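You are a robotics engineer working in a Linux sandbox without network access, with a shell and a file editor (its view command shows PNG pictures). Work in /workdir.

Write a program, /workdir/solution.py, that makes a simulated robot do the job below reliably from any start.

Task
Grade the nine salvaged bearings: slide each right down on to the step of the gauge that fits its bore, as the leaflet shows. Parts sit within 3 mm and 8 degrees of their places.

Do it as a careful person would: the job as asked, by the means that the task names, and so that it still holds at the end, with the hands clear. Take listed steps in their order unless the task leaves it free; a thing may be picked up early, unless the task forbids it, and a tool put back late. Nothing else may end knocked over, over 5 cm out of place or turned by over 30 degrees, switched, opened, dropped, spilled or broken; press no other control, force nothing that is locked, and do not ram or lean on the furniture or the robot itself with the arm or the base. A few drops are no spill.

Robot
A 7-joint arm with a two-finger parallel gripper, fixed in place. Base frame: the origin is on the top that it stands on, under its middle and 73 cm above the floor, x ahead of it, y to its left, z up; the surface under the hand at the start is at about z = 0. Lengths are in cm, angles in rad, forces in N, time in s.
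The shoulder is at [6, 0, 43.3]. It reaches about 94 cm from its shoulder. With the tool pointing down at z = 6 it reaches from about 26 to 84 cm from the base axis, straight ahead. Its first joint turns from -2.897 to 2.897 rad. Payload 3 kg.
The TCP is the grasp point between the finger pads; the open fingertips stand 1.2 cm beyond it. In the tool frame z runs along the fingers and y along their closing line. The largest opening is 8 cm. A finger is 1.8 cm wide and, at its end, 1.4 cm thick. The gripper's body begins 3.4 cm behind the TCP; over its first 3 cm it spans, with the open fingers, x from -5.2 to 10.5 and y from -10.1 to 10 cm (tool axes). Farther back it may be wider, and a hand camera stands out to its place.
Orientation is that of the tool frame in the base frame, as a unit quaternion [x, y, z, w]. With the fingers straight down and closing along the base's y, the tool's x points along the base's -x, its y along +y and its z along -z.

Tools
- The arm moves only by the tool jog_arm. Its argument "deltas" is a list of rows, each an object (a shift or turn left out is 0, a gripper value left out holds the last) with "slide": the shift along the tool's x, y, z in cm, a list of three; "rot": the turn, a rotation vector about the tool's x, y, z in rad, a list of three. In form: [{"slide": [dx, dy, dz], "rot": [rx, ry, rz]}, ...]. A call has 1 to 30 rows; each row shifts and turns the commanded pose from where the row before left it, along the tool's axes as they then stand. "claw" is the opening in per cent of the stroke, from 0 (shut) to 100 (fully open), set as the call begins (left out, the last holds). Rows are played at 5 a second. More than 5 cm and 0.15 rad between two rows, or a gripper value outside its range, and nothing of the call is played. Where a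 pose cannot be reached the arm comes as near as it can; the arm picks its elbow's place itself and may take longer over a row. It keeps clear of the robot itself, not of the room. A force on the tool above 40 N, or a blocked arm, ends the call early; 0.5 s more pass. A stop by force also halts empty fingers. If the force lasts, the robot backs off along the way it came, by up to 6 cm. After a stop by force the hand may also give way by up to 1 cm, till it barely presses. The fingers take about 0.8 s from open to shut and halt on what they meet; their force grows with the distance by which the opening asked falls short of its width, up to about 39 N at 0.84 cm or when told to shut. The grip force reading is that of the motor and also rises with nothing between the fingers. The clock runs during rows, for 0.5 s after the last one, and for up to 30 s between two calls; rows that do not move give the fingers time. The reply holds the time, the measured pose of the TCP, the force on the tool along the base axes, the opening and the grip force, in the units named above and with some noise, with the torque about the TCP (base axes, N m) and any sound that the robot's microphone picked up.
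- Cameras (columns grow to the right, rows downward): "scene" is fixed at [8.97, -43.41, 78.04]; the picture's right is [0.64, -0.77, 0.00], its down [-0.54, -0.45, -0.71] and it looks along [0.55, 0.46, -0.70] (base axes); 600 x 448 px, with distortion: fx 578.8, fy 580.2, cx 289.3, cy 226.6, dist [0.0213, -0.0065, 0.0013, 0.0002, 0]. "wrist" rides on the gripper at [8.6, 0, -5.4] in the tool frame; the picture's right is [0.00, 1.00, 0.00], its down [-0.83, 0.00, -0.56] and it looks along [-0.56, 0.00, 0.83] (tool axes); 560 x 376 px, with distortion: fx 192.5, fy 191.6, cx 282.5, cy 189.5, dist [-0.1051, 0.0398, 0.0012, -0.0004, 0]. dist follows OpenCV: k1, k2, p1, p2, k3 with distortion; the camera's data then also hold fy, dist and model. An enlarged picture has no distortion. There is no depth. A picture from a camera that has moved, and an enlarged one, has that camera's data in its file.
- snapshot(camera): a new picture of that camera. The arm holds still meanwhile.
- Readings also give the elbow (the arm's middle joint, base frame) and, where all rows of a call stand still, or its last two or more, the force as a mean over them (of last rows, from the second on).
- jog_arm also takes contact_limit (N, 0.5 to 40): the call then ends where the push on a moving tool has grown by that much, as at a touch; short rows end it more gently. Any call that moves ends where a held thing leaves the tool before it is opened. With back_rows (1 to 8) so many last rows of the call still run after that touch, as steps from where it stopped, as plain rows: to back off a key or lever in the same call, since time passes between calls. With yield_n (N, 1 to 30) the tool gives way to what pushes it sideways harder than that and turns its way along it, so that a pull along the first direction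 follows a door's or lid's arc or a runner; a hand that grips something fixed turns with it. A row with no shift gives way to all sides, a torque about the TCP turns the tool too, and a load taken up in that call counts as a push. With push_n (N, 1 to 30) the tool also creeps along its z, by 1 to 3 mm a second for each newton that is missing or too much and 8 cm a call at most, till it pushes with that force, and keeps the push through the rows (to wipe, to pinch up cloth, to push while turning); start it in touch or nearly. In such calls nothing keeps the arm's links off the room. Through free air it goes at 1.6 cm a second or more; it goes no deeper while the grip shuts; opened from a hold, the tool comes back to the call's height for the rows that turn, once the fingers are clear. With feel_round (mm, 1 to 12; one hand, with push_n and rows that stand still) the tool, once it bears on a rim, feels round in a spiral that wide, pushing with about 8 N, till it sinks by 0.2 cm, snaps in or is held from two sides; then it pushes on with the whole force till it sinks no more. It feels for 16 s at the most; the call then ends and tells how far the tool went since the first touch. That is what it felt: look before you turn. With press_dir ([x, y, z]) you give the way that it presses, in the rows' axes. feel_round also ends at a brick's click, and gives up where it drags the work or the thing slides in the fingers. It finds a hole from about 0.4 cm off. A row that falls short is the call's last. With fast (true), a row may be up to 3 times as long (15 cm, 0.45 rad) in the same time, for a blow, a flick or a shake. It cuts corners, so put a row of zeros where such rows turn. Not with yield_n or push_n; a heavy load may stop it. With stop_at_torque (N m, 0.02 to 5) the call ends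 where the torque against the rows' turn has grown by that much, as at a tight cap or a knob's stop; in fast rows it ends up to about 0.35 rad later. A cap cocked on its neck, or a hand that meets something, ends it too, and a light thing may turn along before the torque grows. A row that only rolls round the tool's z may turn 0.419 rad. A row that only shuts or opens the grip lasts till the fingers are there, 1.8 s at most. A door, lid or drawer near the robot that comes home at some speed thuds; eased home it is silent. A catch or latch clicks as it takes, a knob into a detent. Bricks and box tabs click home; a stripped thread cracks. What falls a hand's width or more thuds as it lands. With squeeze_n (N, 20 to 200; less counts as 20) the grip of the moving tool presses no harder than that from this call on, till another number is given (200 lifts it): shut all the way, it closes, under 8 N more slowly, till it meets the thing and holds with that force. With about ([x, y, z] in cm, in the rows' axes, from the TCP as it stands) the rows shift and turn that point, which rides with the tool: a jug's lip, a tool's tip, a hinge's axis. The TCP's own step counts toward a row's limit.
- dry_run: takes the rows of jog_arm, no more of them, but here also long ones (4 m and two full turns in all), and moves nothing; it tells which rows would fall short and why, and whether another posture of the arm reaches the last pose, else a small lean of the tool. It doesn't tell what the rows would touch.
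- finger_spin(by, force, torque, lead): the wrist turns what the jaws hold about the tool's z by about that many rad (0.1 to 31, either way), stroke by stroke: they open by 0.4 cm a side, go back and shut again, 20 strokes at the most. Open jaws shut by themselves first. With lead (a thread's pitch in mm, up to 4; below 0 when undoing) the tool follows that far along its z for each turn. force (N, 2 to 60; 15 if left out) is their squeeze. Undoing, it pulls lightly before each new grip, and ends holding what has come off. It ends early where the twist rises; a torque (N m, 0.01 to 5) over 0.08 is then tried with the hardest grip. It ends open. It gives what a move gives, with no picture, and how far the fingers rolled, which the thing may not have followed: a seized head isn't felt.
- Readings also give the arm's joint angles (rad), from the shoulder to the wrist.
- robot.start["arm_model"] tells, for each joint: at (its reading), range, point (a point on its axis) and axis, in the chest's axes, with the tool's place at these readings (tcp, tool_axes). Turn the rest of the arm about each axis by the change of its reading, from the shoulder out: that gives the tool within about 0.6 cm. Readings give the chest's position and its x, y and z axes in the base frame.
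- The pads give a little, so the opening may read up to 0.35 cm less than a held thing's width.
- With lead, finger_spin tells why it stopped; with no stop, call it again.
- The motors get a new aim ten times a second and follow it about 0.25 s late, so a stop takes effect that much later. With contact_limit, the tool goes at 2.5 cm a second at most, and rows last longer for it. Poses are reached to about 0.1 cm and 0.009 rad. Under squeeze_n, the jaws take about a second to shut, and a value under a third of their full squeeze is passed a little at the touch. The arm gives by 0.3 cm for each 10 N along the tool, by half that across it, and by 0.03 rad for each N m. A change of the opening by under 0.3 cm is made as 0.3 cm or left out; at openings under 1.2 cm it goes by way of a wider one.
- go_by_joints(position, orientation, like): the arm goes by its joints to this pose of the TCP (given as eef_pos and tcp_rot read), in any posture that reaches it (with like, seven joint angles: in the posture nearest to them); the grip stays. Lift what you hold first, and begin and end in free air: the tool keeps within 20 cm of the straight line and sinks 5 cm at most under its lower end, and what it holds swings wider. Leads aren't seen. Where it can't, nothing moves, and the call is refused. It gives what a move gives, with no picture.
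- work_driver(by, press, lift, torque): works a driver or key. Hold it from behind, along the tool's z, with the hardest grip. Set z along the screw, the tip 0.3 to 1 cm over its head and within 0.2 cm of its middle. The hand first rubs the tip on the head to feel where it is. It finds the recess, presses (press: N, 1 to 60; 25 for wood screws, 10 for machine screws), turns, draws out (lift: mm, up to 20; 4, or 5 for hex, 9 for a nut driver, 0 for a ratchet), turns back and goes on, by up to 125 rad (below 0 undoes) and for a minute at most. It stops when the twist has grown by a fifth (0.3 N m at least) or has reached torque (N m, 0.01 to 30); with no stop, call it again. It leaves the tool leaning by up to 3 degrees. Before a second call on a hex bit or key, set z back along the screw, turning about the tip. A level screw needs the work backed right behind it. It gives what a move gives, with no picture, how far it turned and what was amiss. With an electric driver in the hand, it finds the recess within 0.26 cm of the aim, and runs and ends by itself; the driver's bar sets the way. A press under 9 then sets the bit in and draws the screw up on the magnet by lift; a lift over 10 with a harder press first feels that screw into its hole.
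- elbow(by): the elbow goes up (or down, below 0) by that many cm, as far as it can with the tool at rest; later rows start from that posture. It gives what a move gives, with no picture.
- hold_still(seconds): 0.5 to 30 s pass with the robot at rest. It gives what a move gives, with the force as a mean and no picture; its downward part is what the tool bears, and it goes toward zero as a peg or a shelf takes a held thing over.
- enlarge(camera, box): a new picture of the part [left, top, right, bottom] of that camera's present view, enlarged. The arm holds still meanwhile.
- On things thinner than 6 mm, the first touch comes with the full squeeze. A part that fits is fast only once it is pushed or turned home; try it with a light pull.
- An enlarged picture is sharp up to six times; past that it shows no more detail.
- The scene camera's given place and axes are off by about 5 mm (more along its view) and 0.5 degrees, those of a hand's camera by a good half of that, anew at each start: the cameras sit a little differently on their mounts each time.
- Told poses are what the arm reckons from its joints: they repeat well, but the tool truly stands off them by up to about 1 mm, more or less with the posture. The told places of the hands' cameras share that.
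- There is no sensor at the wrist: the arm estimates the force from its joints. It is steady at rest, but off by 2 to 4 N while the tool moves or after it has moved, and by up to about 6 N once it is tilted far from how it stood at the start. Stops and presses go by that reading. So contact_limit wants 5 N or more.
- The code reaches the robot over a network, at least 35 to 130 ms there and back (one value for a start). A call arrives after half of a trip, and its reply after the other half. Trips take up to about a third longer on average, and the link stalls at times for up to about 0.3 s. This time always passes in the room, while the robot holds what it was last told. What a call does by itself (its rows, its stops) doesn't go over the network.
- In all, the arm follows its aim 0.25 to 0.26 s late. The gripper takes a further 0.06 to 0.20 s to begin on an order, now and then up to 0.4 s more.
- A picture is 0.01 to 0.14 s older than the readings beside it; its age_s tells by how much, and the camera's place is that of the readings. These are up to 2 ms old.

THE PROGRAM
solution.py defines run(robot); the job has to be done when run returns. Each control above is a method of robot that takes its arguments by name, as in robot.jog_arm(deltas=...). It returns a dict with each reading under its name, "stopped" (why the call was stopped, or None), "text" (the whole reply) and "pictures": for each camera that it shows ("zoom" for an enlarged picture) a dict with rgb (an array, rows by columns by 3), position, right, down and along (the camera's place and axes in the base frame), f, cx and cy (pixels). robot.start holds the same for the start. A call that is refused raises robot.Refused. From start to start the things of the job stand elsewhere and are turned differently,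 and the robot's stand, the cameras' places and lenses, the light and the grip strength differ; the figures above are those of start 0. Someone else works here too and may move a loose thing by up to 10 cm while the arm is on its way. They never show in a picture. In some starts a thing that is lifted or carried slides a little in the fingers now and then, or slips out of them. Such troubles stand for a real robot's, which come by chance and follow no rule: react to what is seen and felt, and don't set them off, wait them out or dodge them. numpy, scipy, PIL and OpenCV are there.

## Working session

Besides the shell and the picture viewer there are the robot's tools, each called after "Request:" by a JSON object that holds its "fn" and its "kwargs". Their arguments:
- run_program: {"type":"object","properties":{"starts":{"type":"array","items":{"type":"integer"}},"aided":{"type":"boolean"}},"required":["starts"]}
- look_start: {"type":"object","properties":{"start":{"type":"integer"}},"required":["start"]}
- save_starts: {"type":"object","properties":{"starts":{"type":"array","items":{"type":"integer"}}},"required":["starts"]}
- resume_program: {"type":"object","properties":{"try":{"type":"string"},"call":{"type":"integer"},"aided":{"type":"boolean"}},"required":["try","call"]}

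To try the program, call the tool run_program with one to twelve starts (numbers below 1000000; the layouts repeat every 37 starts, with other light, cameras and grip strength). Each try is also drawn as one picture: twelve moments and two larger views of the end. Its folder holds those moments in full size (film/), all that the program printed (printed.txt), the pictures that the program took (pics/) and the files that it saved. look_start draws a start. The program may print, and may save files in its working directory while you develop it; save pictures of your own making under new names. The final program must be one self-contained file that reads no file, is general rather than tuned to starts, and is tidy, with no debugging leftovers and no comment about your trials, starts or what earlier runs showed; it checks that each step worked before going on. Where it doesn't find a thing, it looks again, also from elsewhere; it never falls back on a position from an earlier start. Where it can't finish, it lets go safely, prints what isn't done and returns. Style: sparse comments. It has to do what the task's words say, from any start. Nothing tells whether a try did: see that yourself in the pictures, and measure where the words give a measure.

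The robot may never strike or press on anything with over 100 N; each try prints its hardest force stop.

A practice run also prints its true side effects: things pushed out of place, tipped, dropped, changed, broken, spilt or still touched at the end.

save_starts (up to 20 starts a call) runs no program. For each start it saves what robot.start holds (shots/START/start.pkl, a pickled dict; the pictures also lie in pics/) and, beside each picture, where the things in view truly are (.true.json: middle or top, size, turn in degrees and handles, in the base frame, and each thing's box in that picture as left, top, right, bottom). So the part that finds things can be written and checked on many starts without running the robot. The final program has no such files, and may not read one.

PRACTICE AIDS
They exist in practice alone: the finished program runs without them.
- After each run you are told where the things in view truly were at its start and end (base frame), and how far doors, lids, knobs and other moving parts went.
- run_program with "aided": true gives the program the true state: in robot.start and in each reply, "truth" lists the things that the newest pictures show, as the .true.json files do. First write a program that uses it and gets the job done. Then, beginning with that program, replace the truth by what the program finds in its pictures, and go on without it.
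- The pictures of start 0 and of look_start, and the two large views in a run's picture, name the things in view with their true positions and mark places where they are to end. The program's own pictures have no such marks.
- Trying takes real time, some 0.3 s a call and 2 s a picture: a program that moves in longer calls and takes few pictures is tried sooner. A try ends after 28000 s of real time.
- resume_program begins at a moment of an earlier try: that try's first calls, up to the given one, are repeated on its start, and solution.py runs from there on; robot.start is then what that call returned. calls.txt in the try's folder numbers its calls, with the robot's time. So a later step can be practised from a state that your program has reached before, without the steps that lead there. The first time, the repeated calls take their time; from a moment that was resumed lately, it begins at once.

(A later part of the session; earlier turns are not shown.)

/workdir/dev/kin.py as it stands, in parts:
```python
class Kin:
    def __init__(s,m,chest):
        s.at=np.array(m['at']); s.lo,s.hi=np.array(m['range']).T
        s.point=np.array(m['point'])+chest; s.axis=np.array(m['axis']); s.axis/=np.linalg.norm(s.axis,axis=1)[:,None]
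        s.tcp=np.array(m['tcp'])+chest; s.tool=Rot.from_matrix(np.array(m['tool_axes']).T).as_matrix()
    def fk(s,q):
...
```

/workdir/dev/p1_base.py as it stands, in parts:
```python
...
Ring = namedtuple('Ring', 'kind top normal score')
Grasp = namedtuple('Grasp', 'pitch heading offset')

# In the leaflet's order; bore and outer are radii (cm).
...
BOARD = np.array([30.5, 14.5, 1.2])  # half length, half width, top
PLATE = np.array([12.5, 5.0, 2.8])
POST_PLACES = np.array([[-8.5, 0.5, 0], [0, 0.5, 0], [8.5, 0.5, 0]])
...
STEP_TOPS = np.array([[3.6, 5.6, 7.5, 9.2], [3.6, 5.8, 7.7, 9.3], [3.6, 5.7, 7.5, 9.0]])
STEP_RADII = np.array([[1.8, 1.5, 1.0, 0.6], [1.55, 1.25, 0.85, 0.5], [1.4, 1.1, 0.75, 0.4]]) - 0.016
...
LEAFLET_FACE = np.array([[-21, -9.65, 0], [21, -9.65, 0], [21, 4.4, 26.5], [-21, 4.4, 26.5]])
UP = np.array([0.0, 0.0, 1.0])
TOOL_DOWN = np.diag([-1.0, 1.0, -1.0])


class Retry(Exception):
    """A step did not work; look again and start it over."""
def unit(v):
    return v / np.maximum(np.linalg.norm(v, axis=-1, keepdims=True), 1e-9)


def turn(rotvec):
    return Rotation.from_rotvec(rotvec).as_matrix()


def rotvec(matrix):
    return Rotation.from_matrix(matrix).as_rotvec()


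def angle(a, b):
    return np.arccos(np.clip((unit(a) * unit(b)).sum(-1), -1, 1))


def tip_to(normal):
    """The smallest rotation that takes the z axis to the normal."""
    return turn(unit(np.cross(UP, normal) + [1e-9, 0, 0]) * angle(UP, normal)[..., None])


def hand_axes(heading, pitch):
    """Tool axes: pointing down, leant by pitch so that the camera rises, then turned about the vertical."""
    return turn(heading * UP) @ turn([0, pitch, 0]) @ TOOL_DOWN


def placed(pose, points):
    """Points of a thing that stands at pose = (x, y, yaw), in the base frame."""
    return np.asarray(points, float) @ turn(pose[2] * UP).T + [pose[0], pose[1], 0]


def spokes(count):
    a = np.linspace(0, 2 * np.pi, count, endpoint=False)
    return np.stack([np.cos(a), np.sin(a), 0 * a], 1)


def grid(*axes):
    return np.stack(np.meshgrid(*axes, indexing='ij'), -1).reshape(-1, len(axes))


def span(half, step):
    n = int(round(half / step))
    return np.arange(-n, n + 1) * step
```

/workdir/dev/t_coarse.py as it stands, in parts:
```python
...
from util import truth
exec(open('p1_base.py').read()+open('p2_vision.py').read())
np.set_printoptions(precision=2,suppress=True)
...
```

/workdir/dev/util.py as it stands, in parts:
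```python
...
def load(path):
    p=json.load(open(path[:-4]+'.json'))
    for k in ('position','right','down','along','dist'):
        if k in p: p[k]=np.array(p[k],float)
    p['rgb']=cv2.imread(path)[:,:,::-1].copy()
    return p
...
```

View /tmp/lay.png

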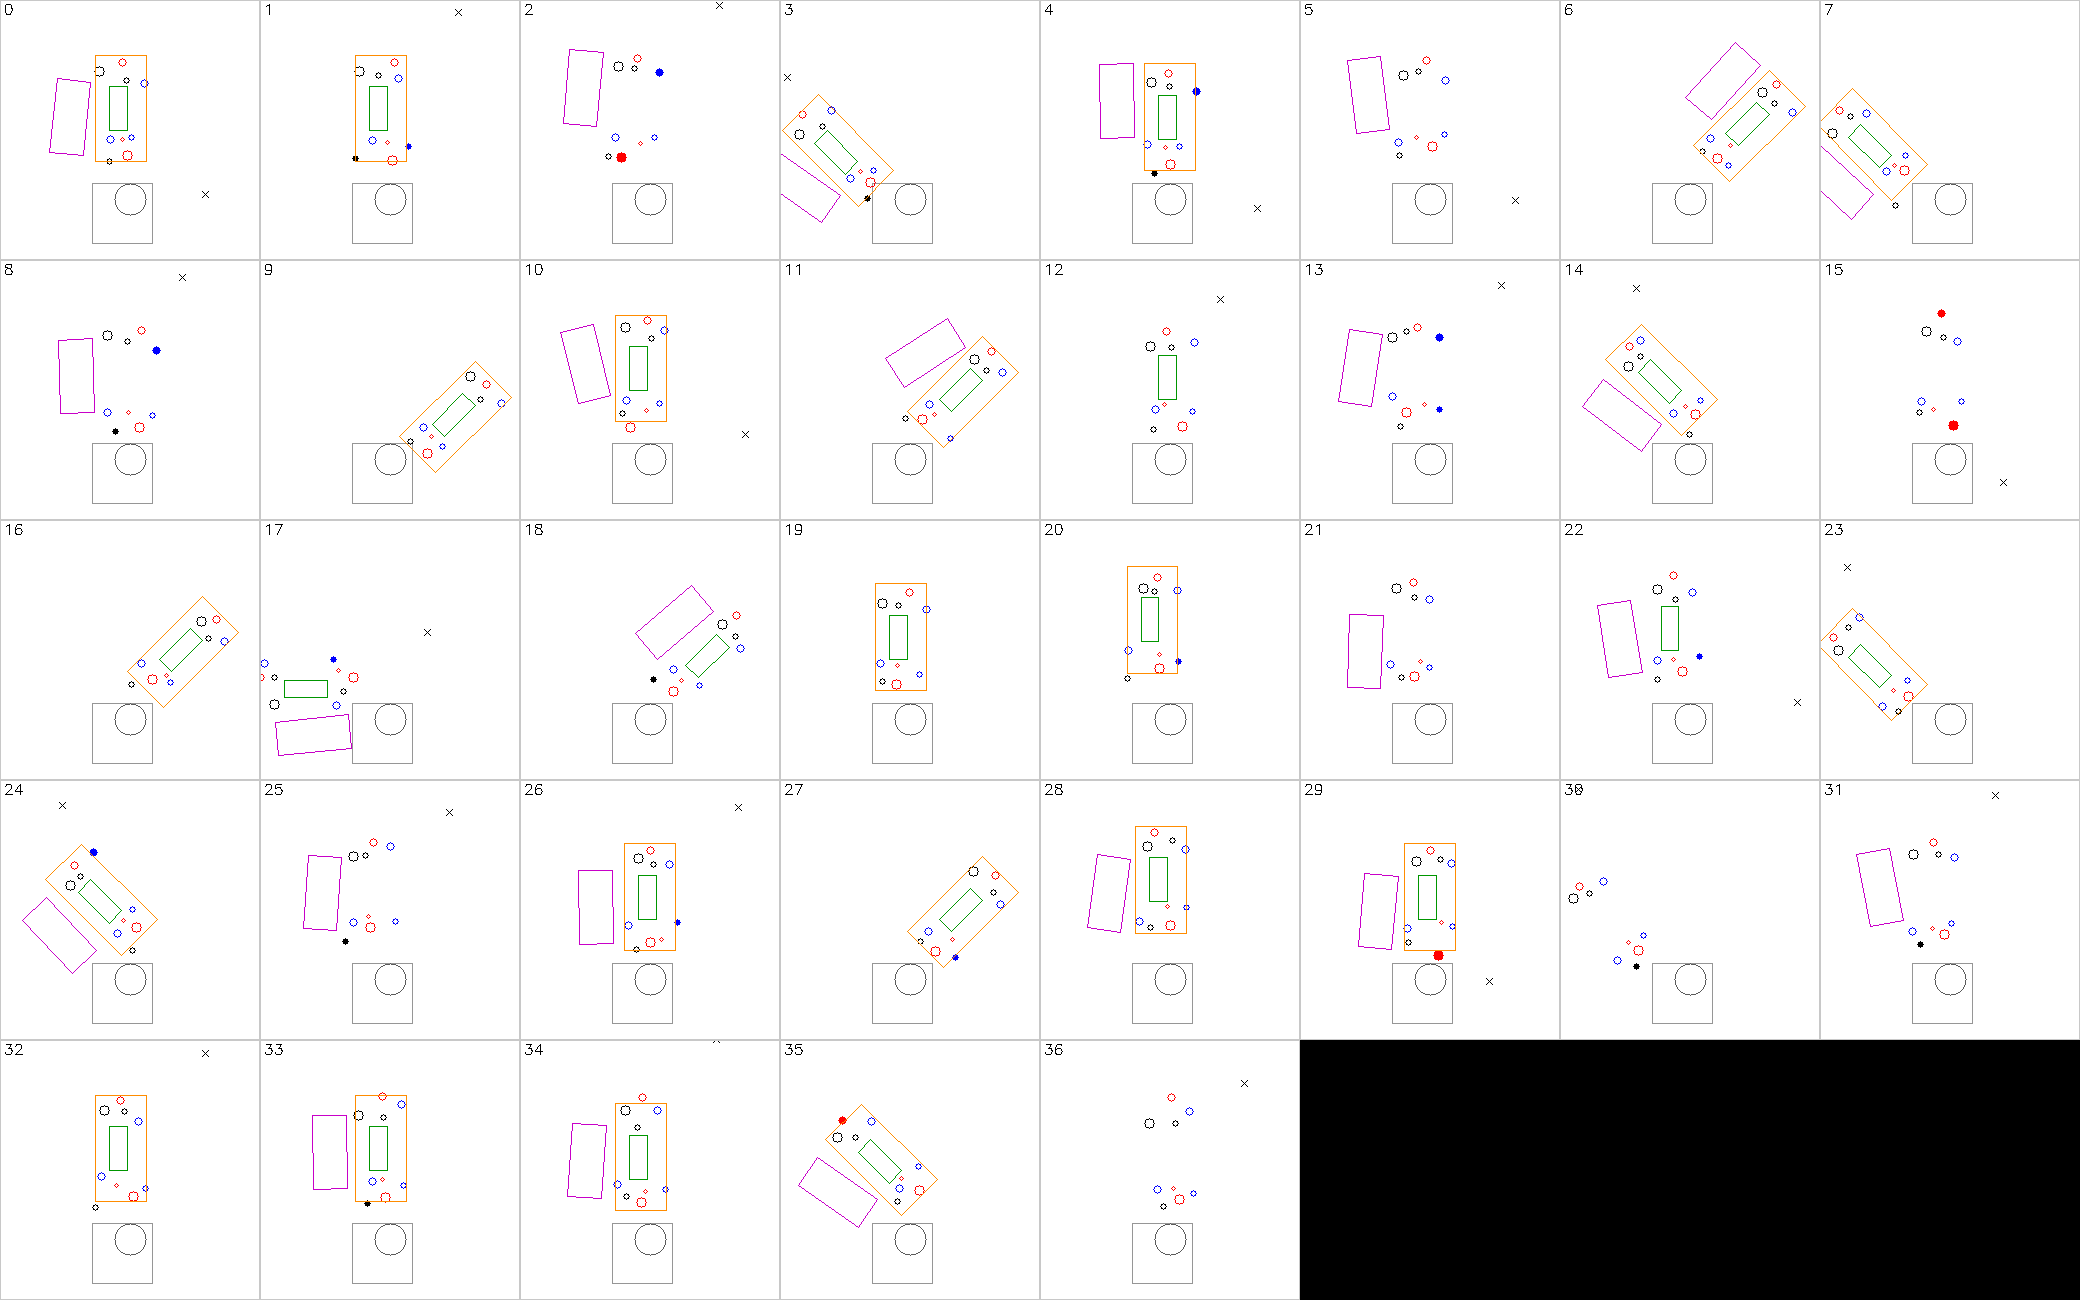

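```bash
cd /workdir/dev; cat > /tmp/o.py <<'E'
import pickle,numpy as np
from scipy.spatial.transform import Rotation as Rot
np.set_printoptions(precision=4,suppress=True,linewidth=200)
for r in ('005','007'):
  for e in pickle.load(open(f'/workdir/runs/{r}_start0/log.pkl','rb'))[::2]:
    z=e['pic']; A=np.stack([z['right'],z['down'],z['along']],1); M=e['R'].T@A
    print(e['tag'],z['position']-e['p']-e['R']@[8.62,0,-5.4],M[:,2],M[:,0],z['rgb'].shape,e['box'],np.round(e['q'],2))
for s in range(0,37,4):
    d=pickle.load(open(f'/workdir/shots/{s}/start.pkl','rb')); z=d['pictures']['wrist']; R=Rot.from_quat(d['tcp_rot']).as_matrix()
    print(s,z['position']-d['eef_pos']-R@[8.62,0,-5.4],R.T@z['along'],R.T@z['right'],d['eef_pos'],d['tcp_rot'],d['chest position'],d['joint angles'])
E
python3 /tmp/o.py; grep -h -i -A3 "short" /workdir/runs/00[68]*/printed.txt | head -30
```

```text
post50 [-0.0093 -0.081  -0.0128] [-0.5622  0.0001  0.827 ] [-0.0005  1.     -0.0003] (375, 560, 3) [214, 143, 349, 234] [ 0.12  0.32  0.05  2.58 -0.06  0.24  0.24]
post66 [-0.0317 -0.0556  0.0056] [-0.5619  0.0005  0.8272] [-0.0013  1.     -0.0015] (375, 560, 3) [215, 144, 350, 235] [ 0.08  0.6   0.05  2.02 -0.05  0.52  0.17]
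post58 [ 0.0211 -0.0936 -0.0015] [-0.5614 -0.0009  0.8275] [-0.0009  1.      0.0004] (375, 560, 3) [215, 145, 350, 235] [0.05 0.79 0.08 1.64 0.01 1.26 0.12]
post50 [-0.0251 -0.083   0.0036] [-0.5637 -0.0002  0.8259] [-0.0007  1.     -0.0004] (375, 560, 3) [214, 144, 349, 234] [-0.23  0.36  0.31  2.54 -0.4   0.29 -1.12]
post66 [-0.0093 -0.0624 -0.0078] [-0.5634  0.0012  0.8262] [-0.      1.     -0.0015] (375, 560, 3) [216, 143, 351, 234] [-0.2   0.65  0.31  1.98 -0.36  0.56 -1.22]
post58 [ 0.0083 -0.0561  0.0347] [-0.5629  0.0005  0.8265] [-0.0009  1.     -0.0014] (375, 560, 3) [214, 144, 349, 234] [ 0.28  0.58  0.06  2.07 -0.76  0.86 -0.62]
post50 [-0.0118 -0.0954  0.0202] [-0.5627 -0.0011  0.8268] [-0.0014  1.      0.0003] (375, 560, 3) [231, 174, 333, 243] [-1.19  0.63  0.87  2.48 -0.02  0.42 -1.94]
post66 [-0.0305 -0.069   0.0009] [-0.563  -0.0004  0.8265] [-0.002   1.     -0.0008] (375, 560, 3) [232, 175, 334, 243] [-0.86  0.86  0.72  1.93 -0.08  0.65 -1.8 ]
post58 [-0.0015 -0.1049  0.0208] [-0.5627  0.0006  0.8266] [ 0.0002  1.     -0.0007] (375, 560, 3) [215, 144, 350, 235] [-0.02  0.46  0.14  2.31 -0.18  0.38 -0.52]
large black bearing [-0.01  -0.092  0.02 ] [-0.5617  0.0013  0.8274] [ 0.0001  1.     -0.0016] (375, 560, 3) [216, 146, 342, 231] [ 0.22  1.14  0.02  1.14 -0.02  0.86  0.24]
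small blue bearing [ 0.0182 -0.0587  0.0088] [-0.5611 -0.0005  0.8278] [-0.0017  1.     -0.0005] (375, 560, 3) [246, 166, 320, 216] [-0.02  0.46 -0.    2.54 -0.02  0.45 -0.  ]
medium blue bearing [ 0.0167 -0.0836 -0.0036] [-0.5621  0.0024  0.8271] [ 0.0012  1.     -0.0021] (375, 560, 3) [237, 158, 329, 220] [0.13 0.46 0.12 2.52 0.04 0.44 0.21]
large blue bearing [-0.0208 -0.112   0.0028] [-0.5617  0.0003  0.8273] [ 0.0005  1.     -0.0001] (375, 560, 3) [223, 150, 338, 227] [-0.13  0.88  0.01  1.65 -0.01  0.61 -0.12]
small red bearing [-0.0037 -0.0641  0.0001] [-0.5627 -0.0001  0.8267] [-0.0014  1.     -0.0009] (375, 560, 3) [254, 172, 309, 209] [0.06 0.46 0.04 2.55 0.02 0.43 0.09]
hand [ 0.0099 -0.0724  0.0118] [-0.5623  0.0002  0.8269] [-0.      0.9999 -0.0003] (375, 560, 3) [196, 202, 370, 318] [-1.52 -0.34  2.02  2.96  1.5   0.3  -1.78]
s [-43.0076 -44.2528  66.827 ] [-0.7057 -0.0754  0.7044] [ 0.1105 -0.9939  0.0042] (447, 600, 3) [198, 207, 291, 276] [-2.09 -1.02  2.34  2.09  1.32  0.68 -1.5 ]
0 [-0.01 -0.07 -0.01] [-0.5624  0.0007  0.8269] [-0.0005  1.     -0.0011] [50.45, 11.25, 33.85] [0.0, 1.0, 0.0, 0.0] [-0.0, -0.02, 43.29] [0.194, -0.134, 0.054, 2.485, 0.01, 0.789, 0.241]
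4 [-0.1    -0.0172  0.01  ] [-0.5619  0.0002  0.8273] [ 0.0002  1.     -0.0002] [50.35, 24.43, 31.28] [0.001, 1.0, 0.0, 0.0] [0.0, 0.02, 43.29] [0.504, 0.045, 0.0, 2.347, 0.0, 0.75, 0.504]
8 [ 0.04   -0.0792  0.02  ] [-0.5612 -0.0009  0.8277] [0.0003 1.     0.0012] [43.54, 35.14, 33.87] [0.0, 1.0, 0.001, 0.0] [0.01, -0.01, 43.31] [0.749, 0.021, 0.003, 2.3, 0.002, 0.82, 0.752]
12 [0.03   0.0828 0.03  ] [-0.5614  0.0001  0.8275] [0.0007 1.     0.0003] [42.58, -27.74, 34.98] [0.001, 1.0, 0.0, 0.0] [0.01, 0.01, 43.31] [-0.614, -0.152, -0.033, 2.471, -0.007, 0.822, -0.642]
16 [-0.09 -0.01  0.01] [-0.5638 -0.0002  0.8259] [0.0004 1.     0.0006] [13.86, -47.68, 27.42] [0.0, 1.0, 0.0, 0.0] [-0.01, 0.0, 43.31] [-1.4, 0.065, -0.007, 2.449, 0.002, 0.628, -1.408]
20 [0.04   0.0828 0.02  ] [-0.5621  0.0001  0.8271] [-0.0001  1.     -0.0002] [47.29, -18.81, 28.61] [0.001, 1.0, 0.0, 0.0] [-0.01, 0.01, 43.28] [-0.421, -0.038, -0.007, 2.539, 0.0, 0.641, -0.426]
24 [ 0.04  0.06 -0.  ] [-0.5641 -0.0018  0.8257] [-0.0016  1.      0.0011] [38.33, 34.14, 29.9] [0.0, 1.0, 0.0, 0.0] [-0.01, -0.02, 43.29] [0.81, -0.024, 0.003, 2.48, 0.0, 0.686, 0.813]
28 [ 0.09 -0.04 -0.  ] [-0.5615 -0.0007  0.8275] [-0.0003  1.      0.0007] [48.5, 0.34, 33.26] [0.0, 1.0, 0.0, 0.0] [-0.01, -0.02, 43.3] [0.012, -0.22, -0.003, 2.597, -0.002, 0.764, 0.009]
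32 [0.01   0.1028 0.04  ] [-0.5617  0.0002  0.8274] [-0.0002  1.     -0.0002] [47.47, -25.56, 28.88] [0.001, 1.0, 0.0, 0.0] [0.0, 0.01, 43.3] [-0.529, 0.042, -0.023, 2.428, 0.003, 0.672, -0.552]
36 [-0.0608 -0.1     0.0128] [-0.5631  0.0007  0.8265] [ 0.0006  1.     -0.0003] [29.86, -31.99, 35.65] [0.0, 1.0, 0.0, -0.001] [-0.01, 0.0, 43.3] [-0.925, -0.347, -0.005, 2.648, -0.003, 0.841, -0.929]
```

```bash
cd /workdir/dev; python3 - <<'E'
s=open('p1_base.py').read()
s=s.replace("""Grasp = namedtuple('Grasp', 'pitch heading offset')
""","""Pose = namedtuple('Pose', 'position axes')
Plan = namedtuple('Plan', 'cost option goal standoff joints')
""")
s=s.replace("""TOOL_DOWN = np.diag([-1.0, 1.0, -1.0])
""","""TOOL_DOWN = np.diag([-1.0, 1.0, -1.0])
# The wrist camera in the tool frame; the columns are its right, down and along.
CAMERA = Pose(np.array([8.62, 0, -5.4]), np.array([[0, -0.8269, -0.5623], [1, 0, 0], [0, -0.5623, 0.8269]]))
""")
s=s.replace("""    return turn(heading * UP) @ turn([0, pitch, 0]) @ TOOL_DOWN
""","""    return turn(np.multiply.outer(heading, UP)) @ turn(np.multiply.outer(pitch, [0, 1, 0])) @ TOOL_DOWN


def shifted(pose, shift):
    return Pose(pose.position + shift, pose.axes)


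def ring_in_base(ring, tool):
    return ring._replace(top=tool.position + tool.axes @ ring.top, normal=tool.axes @ ring.normal)


def ring_in_tool(ring, tool):
    return ring._replace(top=(ring.top - tool.position) @ tool.axes, normal=ring.normal @ tool.axes)
""")
s=s.replace("""def spokes(count):""","""def local(pose, points):
    return (points - [pose[0], pose[1], 0]) @ turn(pose[2] * UP)


def spokes(count):""")
open('p1_base.py','w').write(s)
E
cat > p3_world.py <<'E'
def box_distance(points, low, high):
    gap = np.maximum(low - points, points - high)
    return np.linalg.norm(np.maximum(gap, 0), axis=-1) + np.minimum(gap.max(-1), 0)


def disc_distance(points, top, normal, radius, depth):
    offset = points - top
    height = offset @ normal
    out = np.sqrt(np.maximum((offset * offset).sum(-1) - height ** 2, 0)) - radius
    over = np.abs(height + depth / 2) - depth / 2
    return np.hypot(np.maximum(out, 0), np.maximum(over, 0)) + np.minimum(np.maximum(out, over), 0)


def box_points(low, high, spacing, padding):
    """Rows of (x, y, z, padding) all over a box."""
    points = grid(*[np.linspace(a, b, int(np.ceil((b - a) / spacing)) + 1) for a, b in zip(low, high)])
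    points = points[(np.isclose(points, low) | np.isclose(points, high)).any(1)]
    return np.c_[points, np.full(len(points), padding)]


HAND_BODY = np.concatenate([
    box_points([-1.75, -10.2, -4.5], [1.75, 10.2, -3.4], 1.2, 0.15),
    box_points([-2.2, -10.2, -7.0], [2.2, 10.2, -5.2], 1.8, 0.3),
    box_points([-2.6, -10.2, -11.0], [2.6, 10.2, -8.5], 2.7, 0.5),
    box_points([-5.2, -2.0, -8.2], [-3.0, 2.0, -4.6], 2.0, 0.4),
    box_points([7.8, -1.3, -8.3], [11.0, 1.3, -4.9], 1.8, 0.3),
    [[x, 0, -10.5 + 0.35 * x, 1.5] for x in (3, 5, 7)],
    [[0, y, -13, 2.5] for y in (-7, 8)],
    [[0, 0, z, 4.8] for z in (-14, -17, -20, -23)],
])


def hand_points(opening, held=None):
    side = opening / 2
    finger = np.concatenate([box_points([-0.9, side, -0.6], [0.9, side + 1.4, 1.2], 0.7, 0),
                             box_points([-1.05, side, -3.4], [1.05, side + 2.6, -1.2], 1.2, 0.1)])
    parts = [HAND_BODY, finger, finger * [1, -1, 1, 1]]
    if held is not None:
        disc = grid(span(1, 0.25), span(1, 0.25), [0]) * held.kind.outer
        disc = disc[np.linalg.norm(disc, axis=1) <= held.kind.outer] @ tip_to(held.normal).T
        parts.append(np.c_[disc + held.top - held.kind.width * held.normal, np.full(len(disc), 0.1)])
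    return np.concatenate(parts)


def underside(ring):
    out = spokes(24) @ tip_to(ring.normal).T
    radii = np.linspace(ring.kind.bore + 0.1, ring.kind.outer - 0.03, 3)
    return ring.top - ring.kind.width * ring.normal + np.concatenate([r * out for r in radii])


class World:
    """What is known to stand on the table, as signed distances."""

    def __init__(self):
        self.gauge = self.board = self.leaflet = None
        self.loose = {}
        self.seated = []

    def foot(self, post):
        return placed(self.gauge, POST_PLACES[post])

    def seat(self, kind):
        return Ring(kind, self.foot(kind.post) + (STEP_TOPS[kind.post, kind.step - 1] + kind.width) * UP, UP, 1)

    def to_ground(self, points):
        if self.board is None:
            return points[..., 2]
        return np.minimum(points[..., 2], box_distance(local(self.board, points), -BOARD, BOARD))

    def to_parts(self, points, skip=None):
        """Distance to the gauge and the bearings, up to 3 cm."""
        distance = np.full(points.shape[:-1], 3.0)
        low = points[..., 2] < 13
        if self.gauge is None or not low.any():
            return distance
        points = points[low]
        discs = [(self.foot(post) + STEP_TOPS[post, step] * UP, UP, STEP_RADII[post, step], STEP_TOPS[post, step])
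                 for post in range(3) for step in range(4)]
        discs += [(ring.top, ring.normal, ring.kind.outer, ring.kind.width)
                  for ring in [*self.loose.values(), *map(self.seat, self.seated)] if ring.kind != skip]
        nearest = np.minimum(box_distance(local(self.gauge, points), -PLATE, PLATE), 3)
        bounds = points.min(0), points.max(0)
        for disc in discs:
            if box_distance(disc[0], *bounds) < 3 + disc[2] + disc[3]:
                nearest = np.minimum(nearest, disc_distance(points, *disc))
        distance[low] = nearest
        return distance

    def to_leaflet(self, points):
        if self.leaflet is None:
            return points[..., 2] - LEAFLET_FACE[2, 2]
        points = local(self.leaflet, points)
        low, high = LEAFLET_FACE[0], LEAFLET_FACE[2]
        front = (points - low) @ unit(np.cross([1, 0, 0], high - low))
        return np.maximum(front, box_distance(points, low, np.array([high[0], -low[1], high[2]])))

    @staticmethod
    def to_stand(points):
        plate = box_distance(points, np.array([-19, -13, 7]), np.array([15, 21.5, 10]))
        column = np.hypot(points[..., 0] - 6, points[..., 1]) - 9.3
        return np.minimum(plate, np.maximum(column, points[..., 2] - 52))

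    def room(self, points, padding=0, skip=None):
        """The least room that each row of points has to the ground, and to everything else."""
        tall = np.minimum(self.to_leaflet(points) - 1.2, self.to_stand(points) - 1.5)
        return (self.to_ground(points) - padding).min(-1), (np.minimum(self.to_parts(points, skip), tall) - padding).min(-1)

    def gap_under(self, ring):
        points = underside(ring)
        return np.minimum(self.to_ground(points), self.to_parts(points, ring.kind)).min()

    def could_lie(self, ring, slack):
        lowest = ring.top[2] - ring.kind.width * ring.normal[2] - ring.kind.outer * np.hypot(*ring.normal[:2])
        if not -0.3 - slack < lowest < STEP_TOPS.max() + slack or ring.normal[2] < -0.3:
            return False
        return abs(self.gap_under(ring)) < 0.3 + slack

    def settled(self, ring):
        """The ring, levelled if it nearly is, and raised out of what it lies on."""
        if angle(ring.normal, UP) < 0.05:
            ring = ring._replace(normal=UP)
        return ring._replace(top=ring.top + max(-self.to_ground(underside(ring)).min(), 0) * ring.normal)


class Arm:
    def __init__(self, robot):
        self.robot = robot
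        model, chest = robot.start['arm_model'], np.array(robot.start['chest position'])
        self.zero = np.array(model['at'])
        self.pivots, self.hinges = np.array(model['point']) + chest, unit(np.array(model['axis']))
        self.home = Pose(np.array(model['tcp']) + chest, turn(rotvec(np.array(model['tool_axes']).T)))
        # Near its limits the arm swings its elbow out.
        self.limits = np.array(model['range']).T + np.array([[0.1, 0.1, 0.1, 0.5, 0.1, 0.15, 0.12], [-0.11] * 7])
        self.aim = None
        self.read(robot.start)

    def read(self, reply):
        """Take in a reply. Rows start from the commanded pose, which is tracked here as the aim."""
        self.pose = Pose(np.array(reply['eef_pos'], float), Rotation.from_quat(reply['tcp_rot']).as_matrix())
        self.joints, self.width = np.array(reply['joint angles'], float), reply['width']
        if self.aim is None or reply['stopped']:
            self.aim = self.pose
        miss, twist = self.pose.position - self.aim.position, rotvec(self.pose.axes @ self.aim.axes.T)
        gain = 0.4 if np.linalg.norm(miss) < 0.11 and np.linalg.norm(twist) < 0.014 else 1.0
        self.aim = Pose(self.aim.position + gain * miss, turn(gain * twist) @ self.aim.axes)
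        return not reply['stopped'] and np.linalg.norm(miss) < 0.5 and np.linalg.norm(twist) < 0.05

    def forward(self, joints):
        """Tool poses, joint pivots and joint axes for rows of joint angles."""
        axes, shift = np.tile(np.eye(3), (len(joints), 1, 1)), 0
        pivots, hinges = [], []
        for j in range(7):
            pivots.append(axes @ self.pivots[j] + shift)
            hinges.append(axes @ self.hinges[j])
            axes = axes @ turn(np.outer(joints[:, j] - self.zero[j], self.hinges[j]))
            shift = pivots[-1] - axes @ self.pivots[j]
        return Pose(axes @ self.home.position + shift, axes @ self.home.axes), np.stack(pivots, 1), np.stack(hinges, 1)

    def solve(self, goals, seeds=None):
        """Joint angles with the elbow up for rows of poses, and how strained they are (infinite if out of reach)."""
        if seeds is None:
            wrist = goals.position - 20 * goals.axes[:, :, 2]
            azimuth = np.arctan2(wrist[:, 1], wrist[:, 0] - self.pivots[0, 0])
            heading = np.arctan2(-goals.axes[:, 0, 1], goals.axes[:, 1, 1])
            seeds = np.tile([0, 0.4, 0, 1.9, 0, 0.9, 0], (len(azimuth), 1))
            seeds[:, 0], seeds[:, 6] = azimuth, (azimuth - heading + 3.93) % (2 * np.pi) - 3.93
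        joints = np.clip(seeds, *self.limits)
        for pull in [2.0] * 10 + [0.5] * 5 + [0.0] * 10:
            tool, pivots, hinges = self.forward(joints)
            error = np.c_[goals.position - tool.position, 20 * rotvec(goals.axes @ tool.axes.transpose(0, 2, 1))]
            effect = np.concatenate([np.cross(hinges, tool.position[:, None] - pivots), 20 * hinges], 2)
            ease = pull * np.array([0, 0, 4, 0, 1, 0, 0])
            step = np.linalg.solve(effect @ effect.transpose(0, 2, 1) + np.diag(ease + 0.5),
                                   effect @ error[..., None] - (ease * joints)[..., None])[..., 0]
            joints = np.clip(joints + step / np.maximum(1, np.abs(step).max(1, keepdims=True) / 0.4), *self.limits)
        spare = np.minimum(joints - self.limits[0], self.limits[1] - joints)
        strain = (3 * np.maximum(0.3 - spare, 0).sum(1) + 2 * np.maximum(0.35 - joints[:, 5], 0)
                  + 0.4 * np.abs(joints[:, 4]) + np.abs(joints[:, 2]))
        return joints, np.where(np.linalg.norm(error, axis=1) < 0.05, strain, np.inf)

    def rows(self, poses, step=4.0, twist=0.13):
        rows, start = [], self.aim
        for pose in poses:
            shift, spin = pose.position - start.position, rotvec(start.axes.T @ pose.axes)
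            count = int(np.ceil(max(np.linalg.norm(shift) / step, np.linalg.norm(spin) / twist, 1)))
            rows += [{'slide': (shift @ start.axes @ turn(spin * i / count) / count).tolist(), 'rot': (spin / count).tolist()}
                     for i in range(count)]
            start = pose
        return rows

    def can_follow(self, poses):
        poses = poses[::-(len(poses) // 30 + 1)][::-1]
        try:
            return 'would fall short' not in self.robot.dry_run(deltas=self.rows(poses, np.inf, np.inf))
        except self.robot.Refused:
            return False

    def move(self, poses, step=4.0, **options):
        """Go through the poses on straight lines; False if stopped or short of them."""
        rows = self.rows(poses, step)
        for first in range(0, len(rows), 30):
            for row in rows[first:first + 30]:
                self.aim = Pose(self.aim.position + self.aim.axes @ row['slide'], self.aim.axes @ turn(row['rot']))
            if not self.read(self.robot.jog_arm(deltas=rows[first:first + 30], **options)):
                return False
        return True

    def grip(self, opening):
        self.read(self.robot.jog_arm(deltas=[{'slide': [0, 0, 0]}] * 6, claw=min(100.0, float(12.5 * opening))))
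E
grep -rh "would fall" /workdir/runs/*/printed.txt | head -5; sed -n 1,20p /workdir/runs/008_start0/calls.txt | cut -c1-220
```

```text
would fall short: row 7, 8 (row 7: joint 4, 6 at its end (1 is at the shoulder); short by 3.4 cm and 0.0 rad; no clear posture reaches the last pose from here) dict_keys(['stopped', 'text', 'would fall short', 'truth', 'pictures'])
would fall short: row 10, 11 (row 10: the arm is stretched; short by 2.3 cm and 0.0 rad; no clear posture reaches the last pose from here) dict_keys(['stopped', 'text', 'would fall short', 'truth', 'pictures'])
1 2.2 s go_by_joints
2 3.3 s jog_arm
3 4.3 s jog_arm
4 6.0 s jog_arm
5 7.7 s jog_arm
6 11.8 s jog_arm
7 13.7 s jog_arm
8 17.9 s go_by_joints
9 19.5 s jog_arm
10 20.8 s jog_arm
11 22.2 s jog_arm
12 23.7 s jog_arm
13 25.7 s jog_arm
14 30.5 s go_by_joints
15 32.0 s jog_arm
16 33.6 s jog_arm
17 34.8 s jog_arm
18 35.6 s jog_arm
19 36.6 s jog_arm
20 38.9 s jog_arm
```

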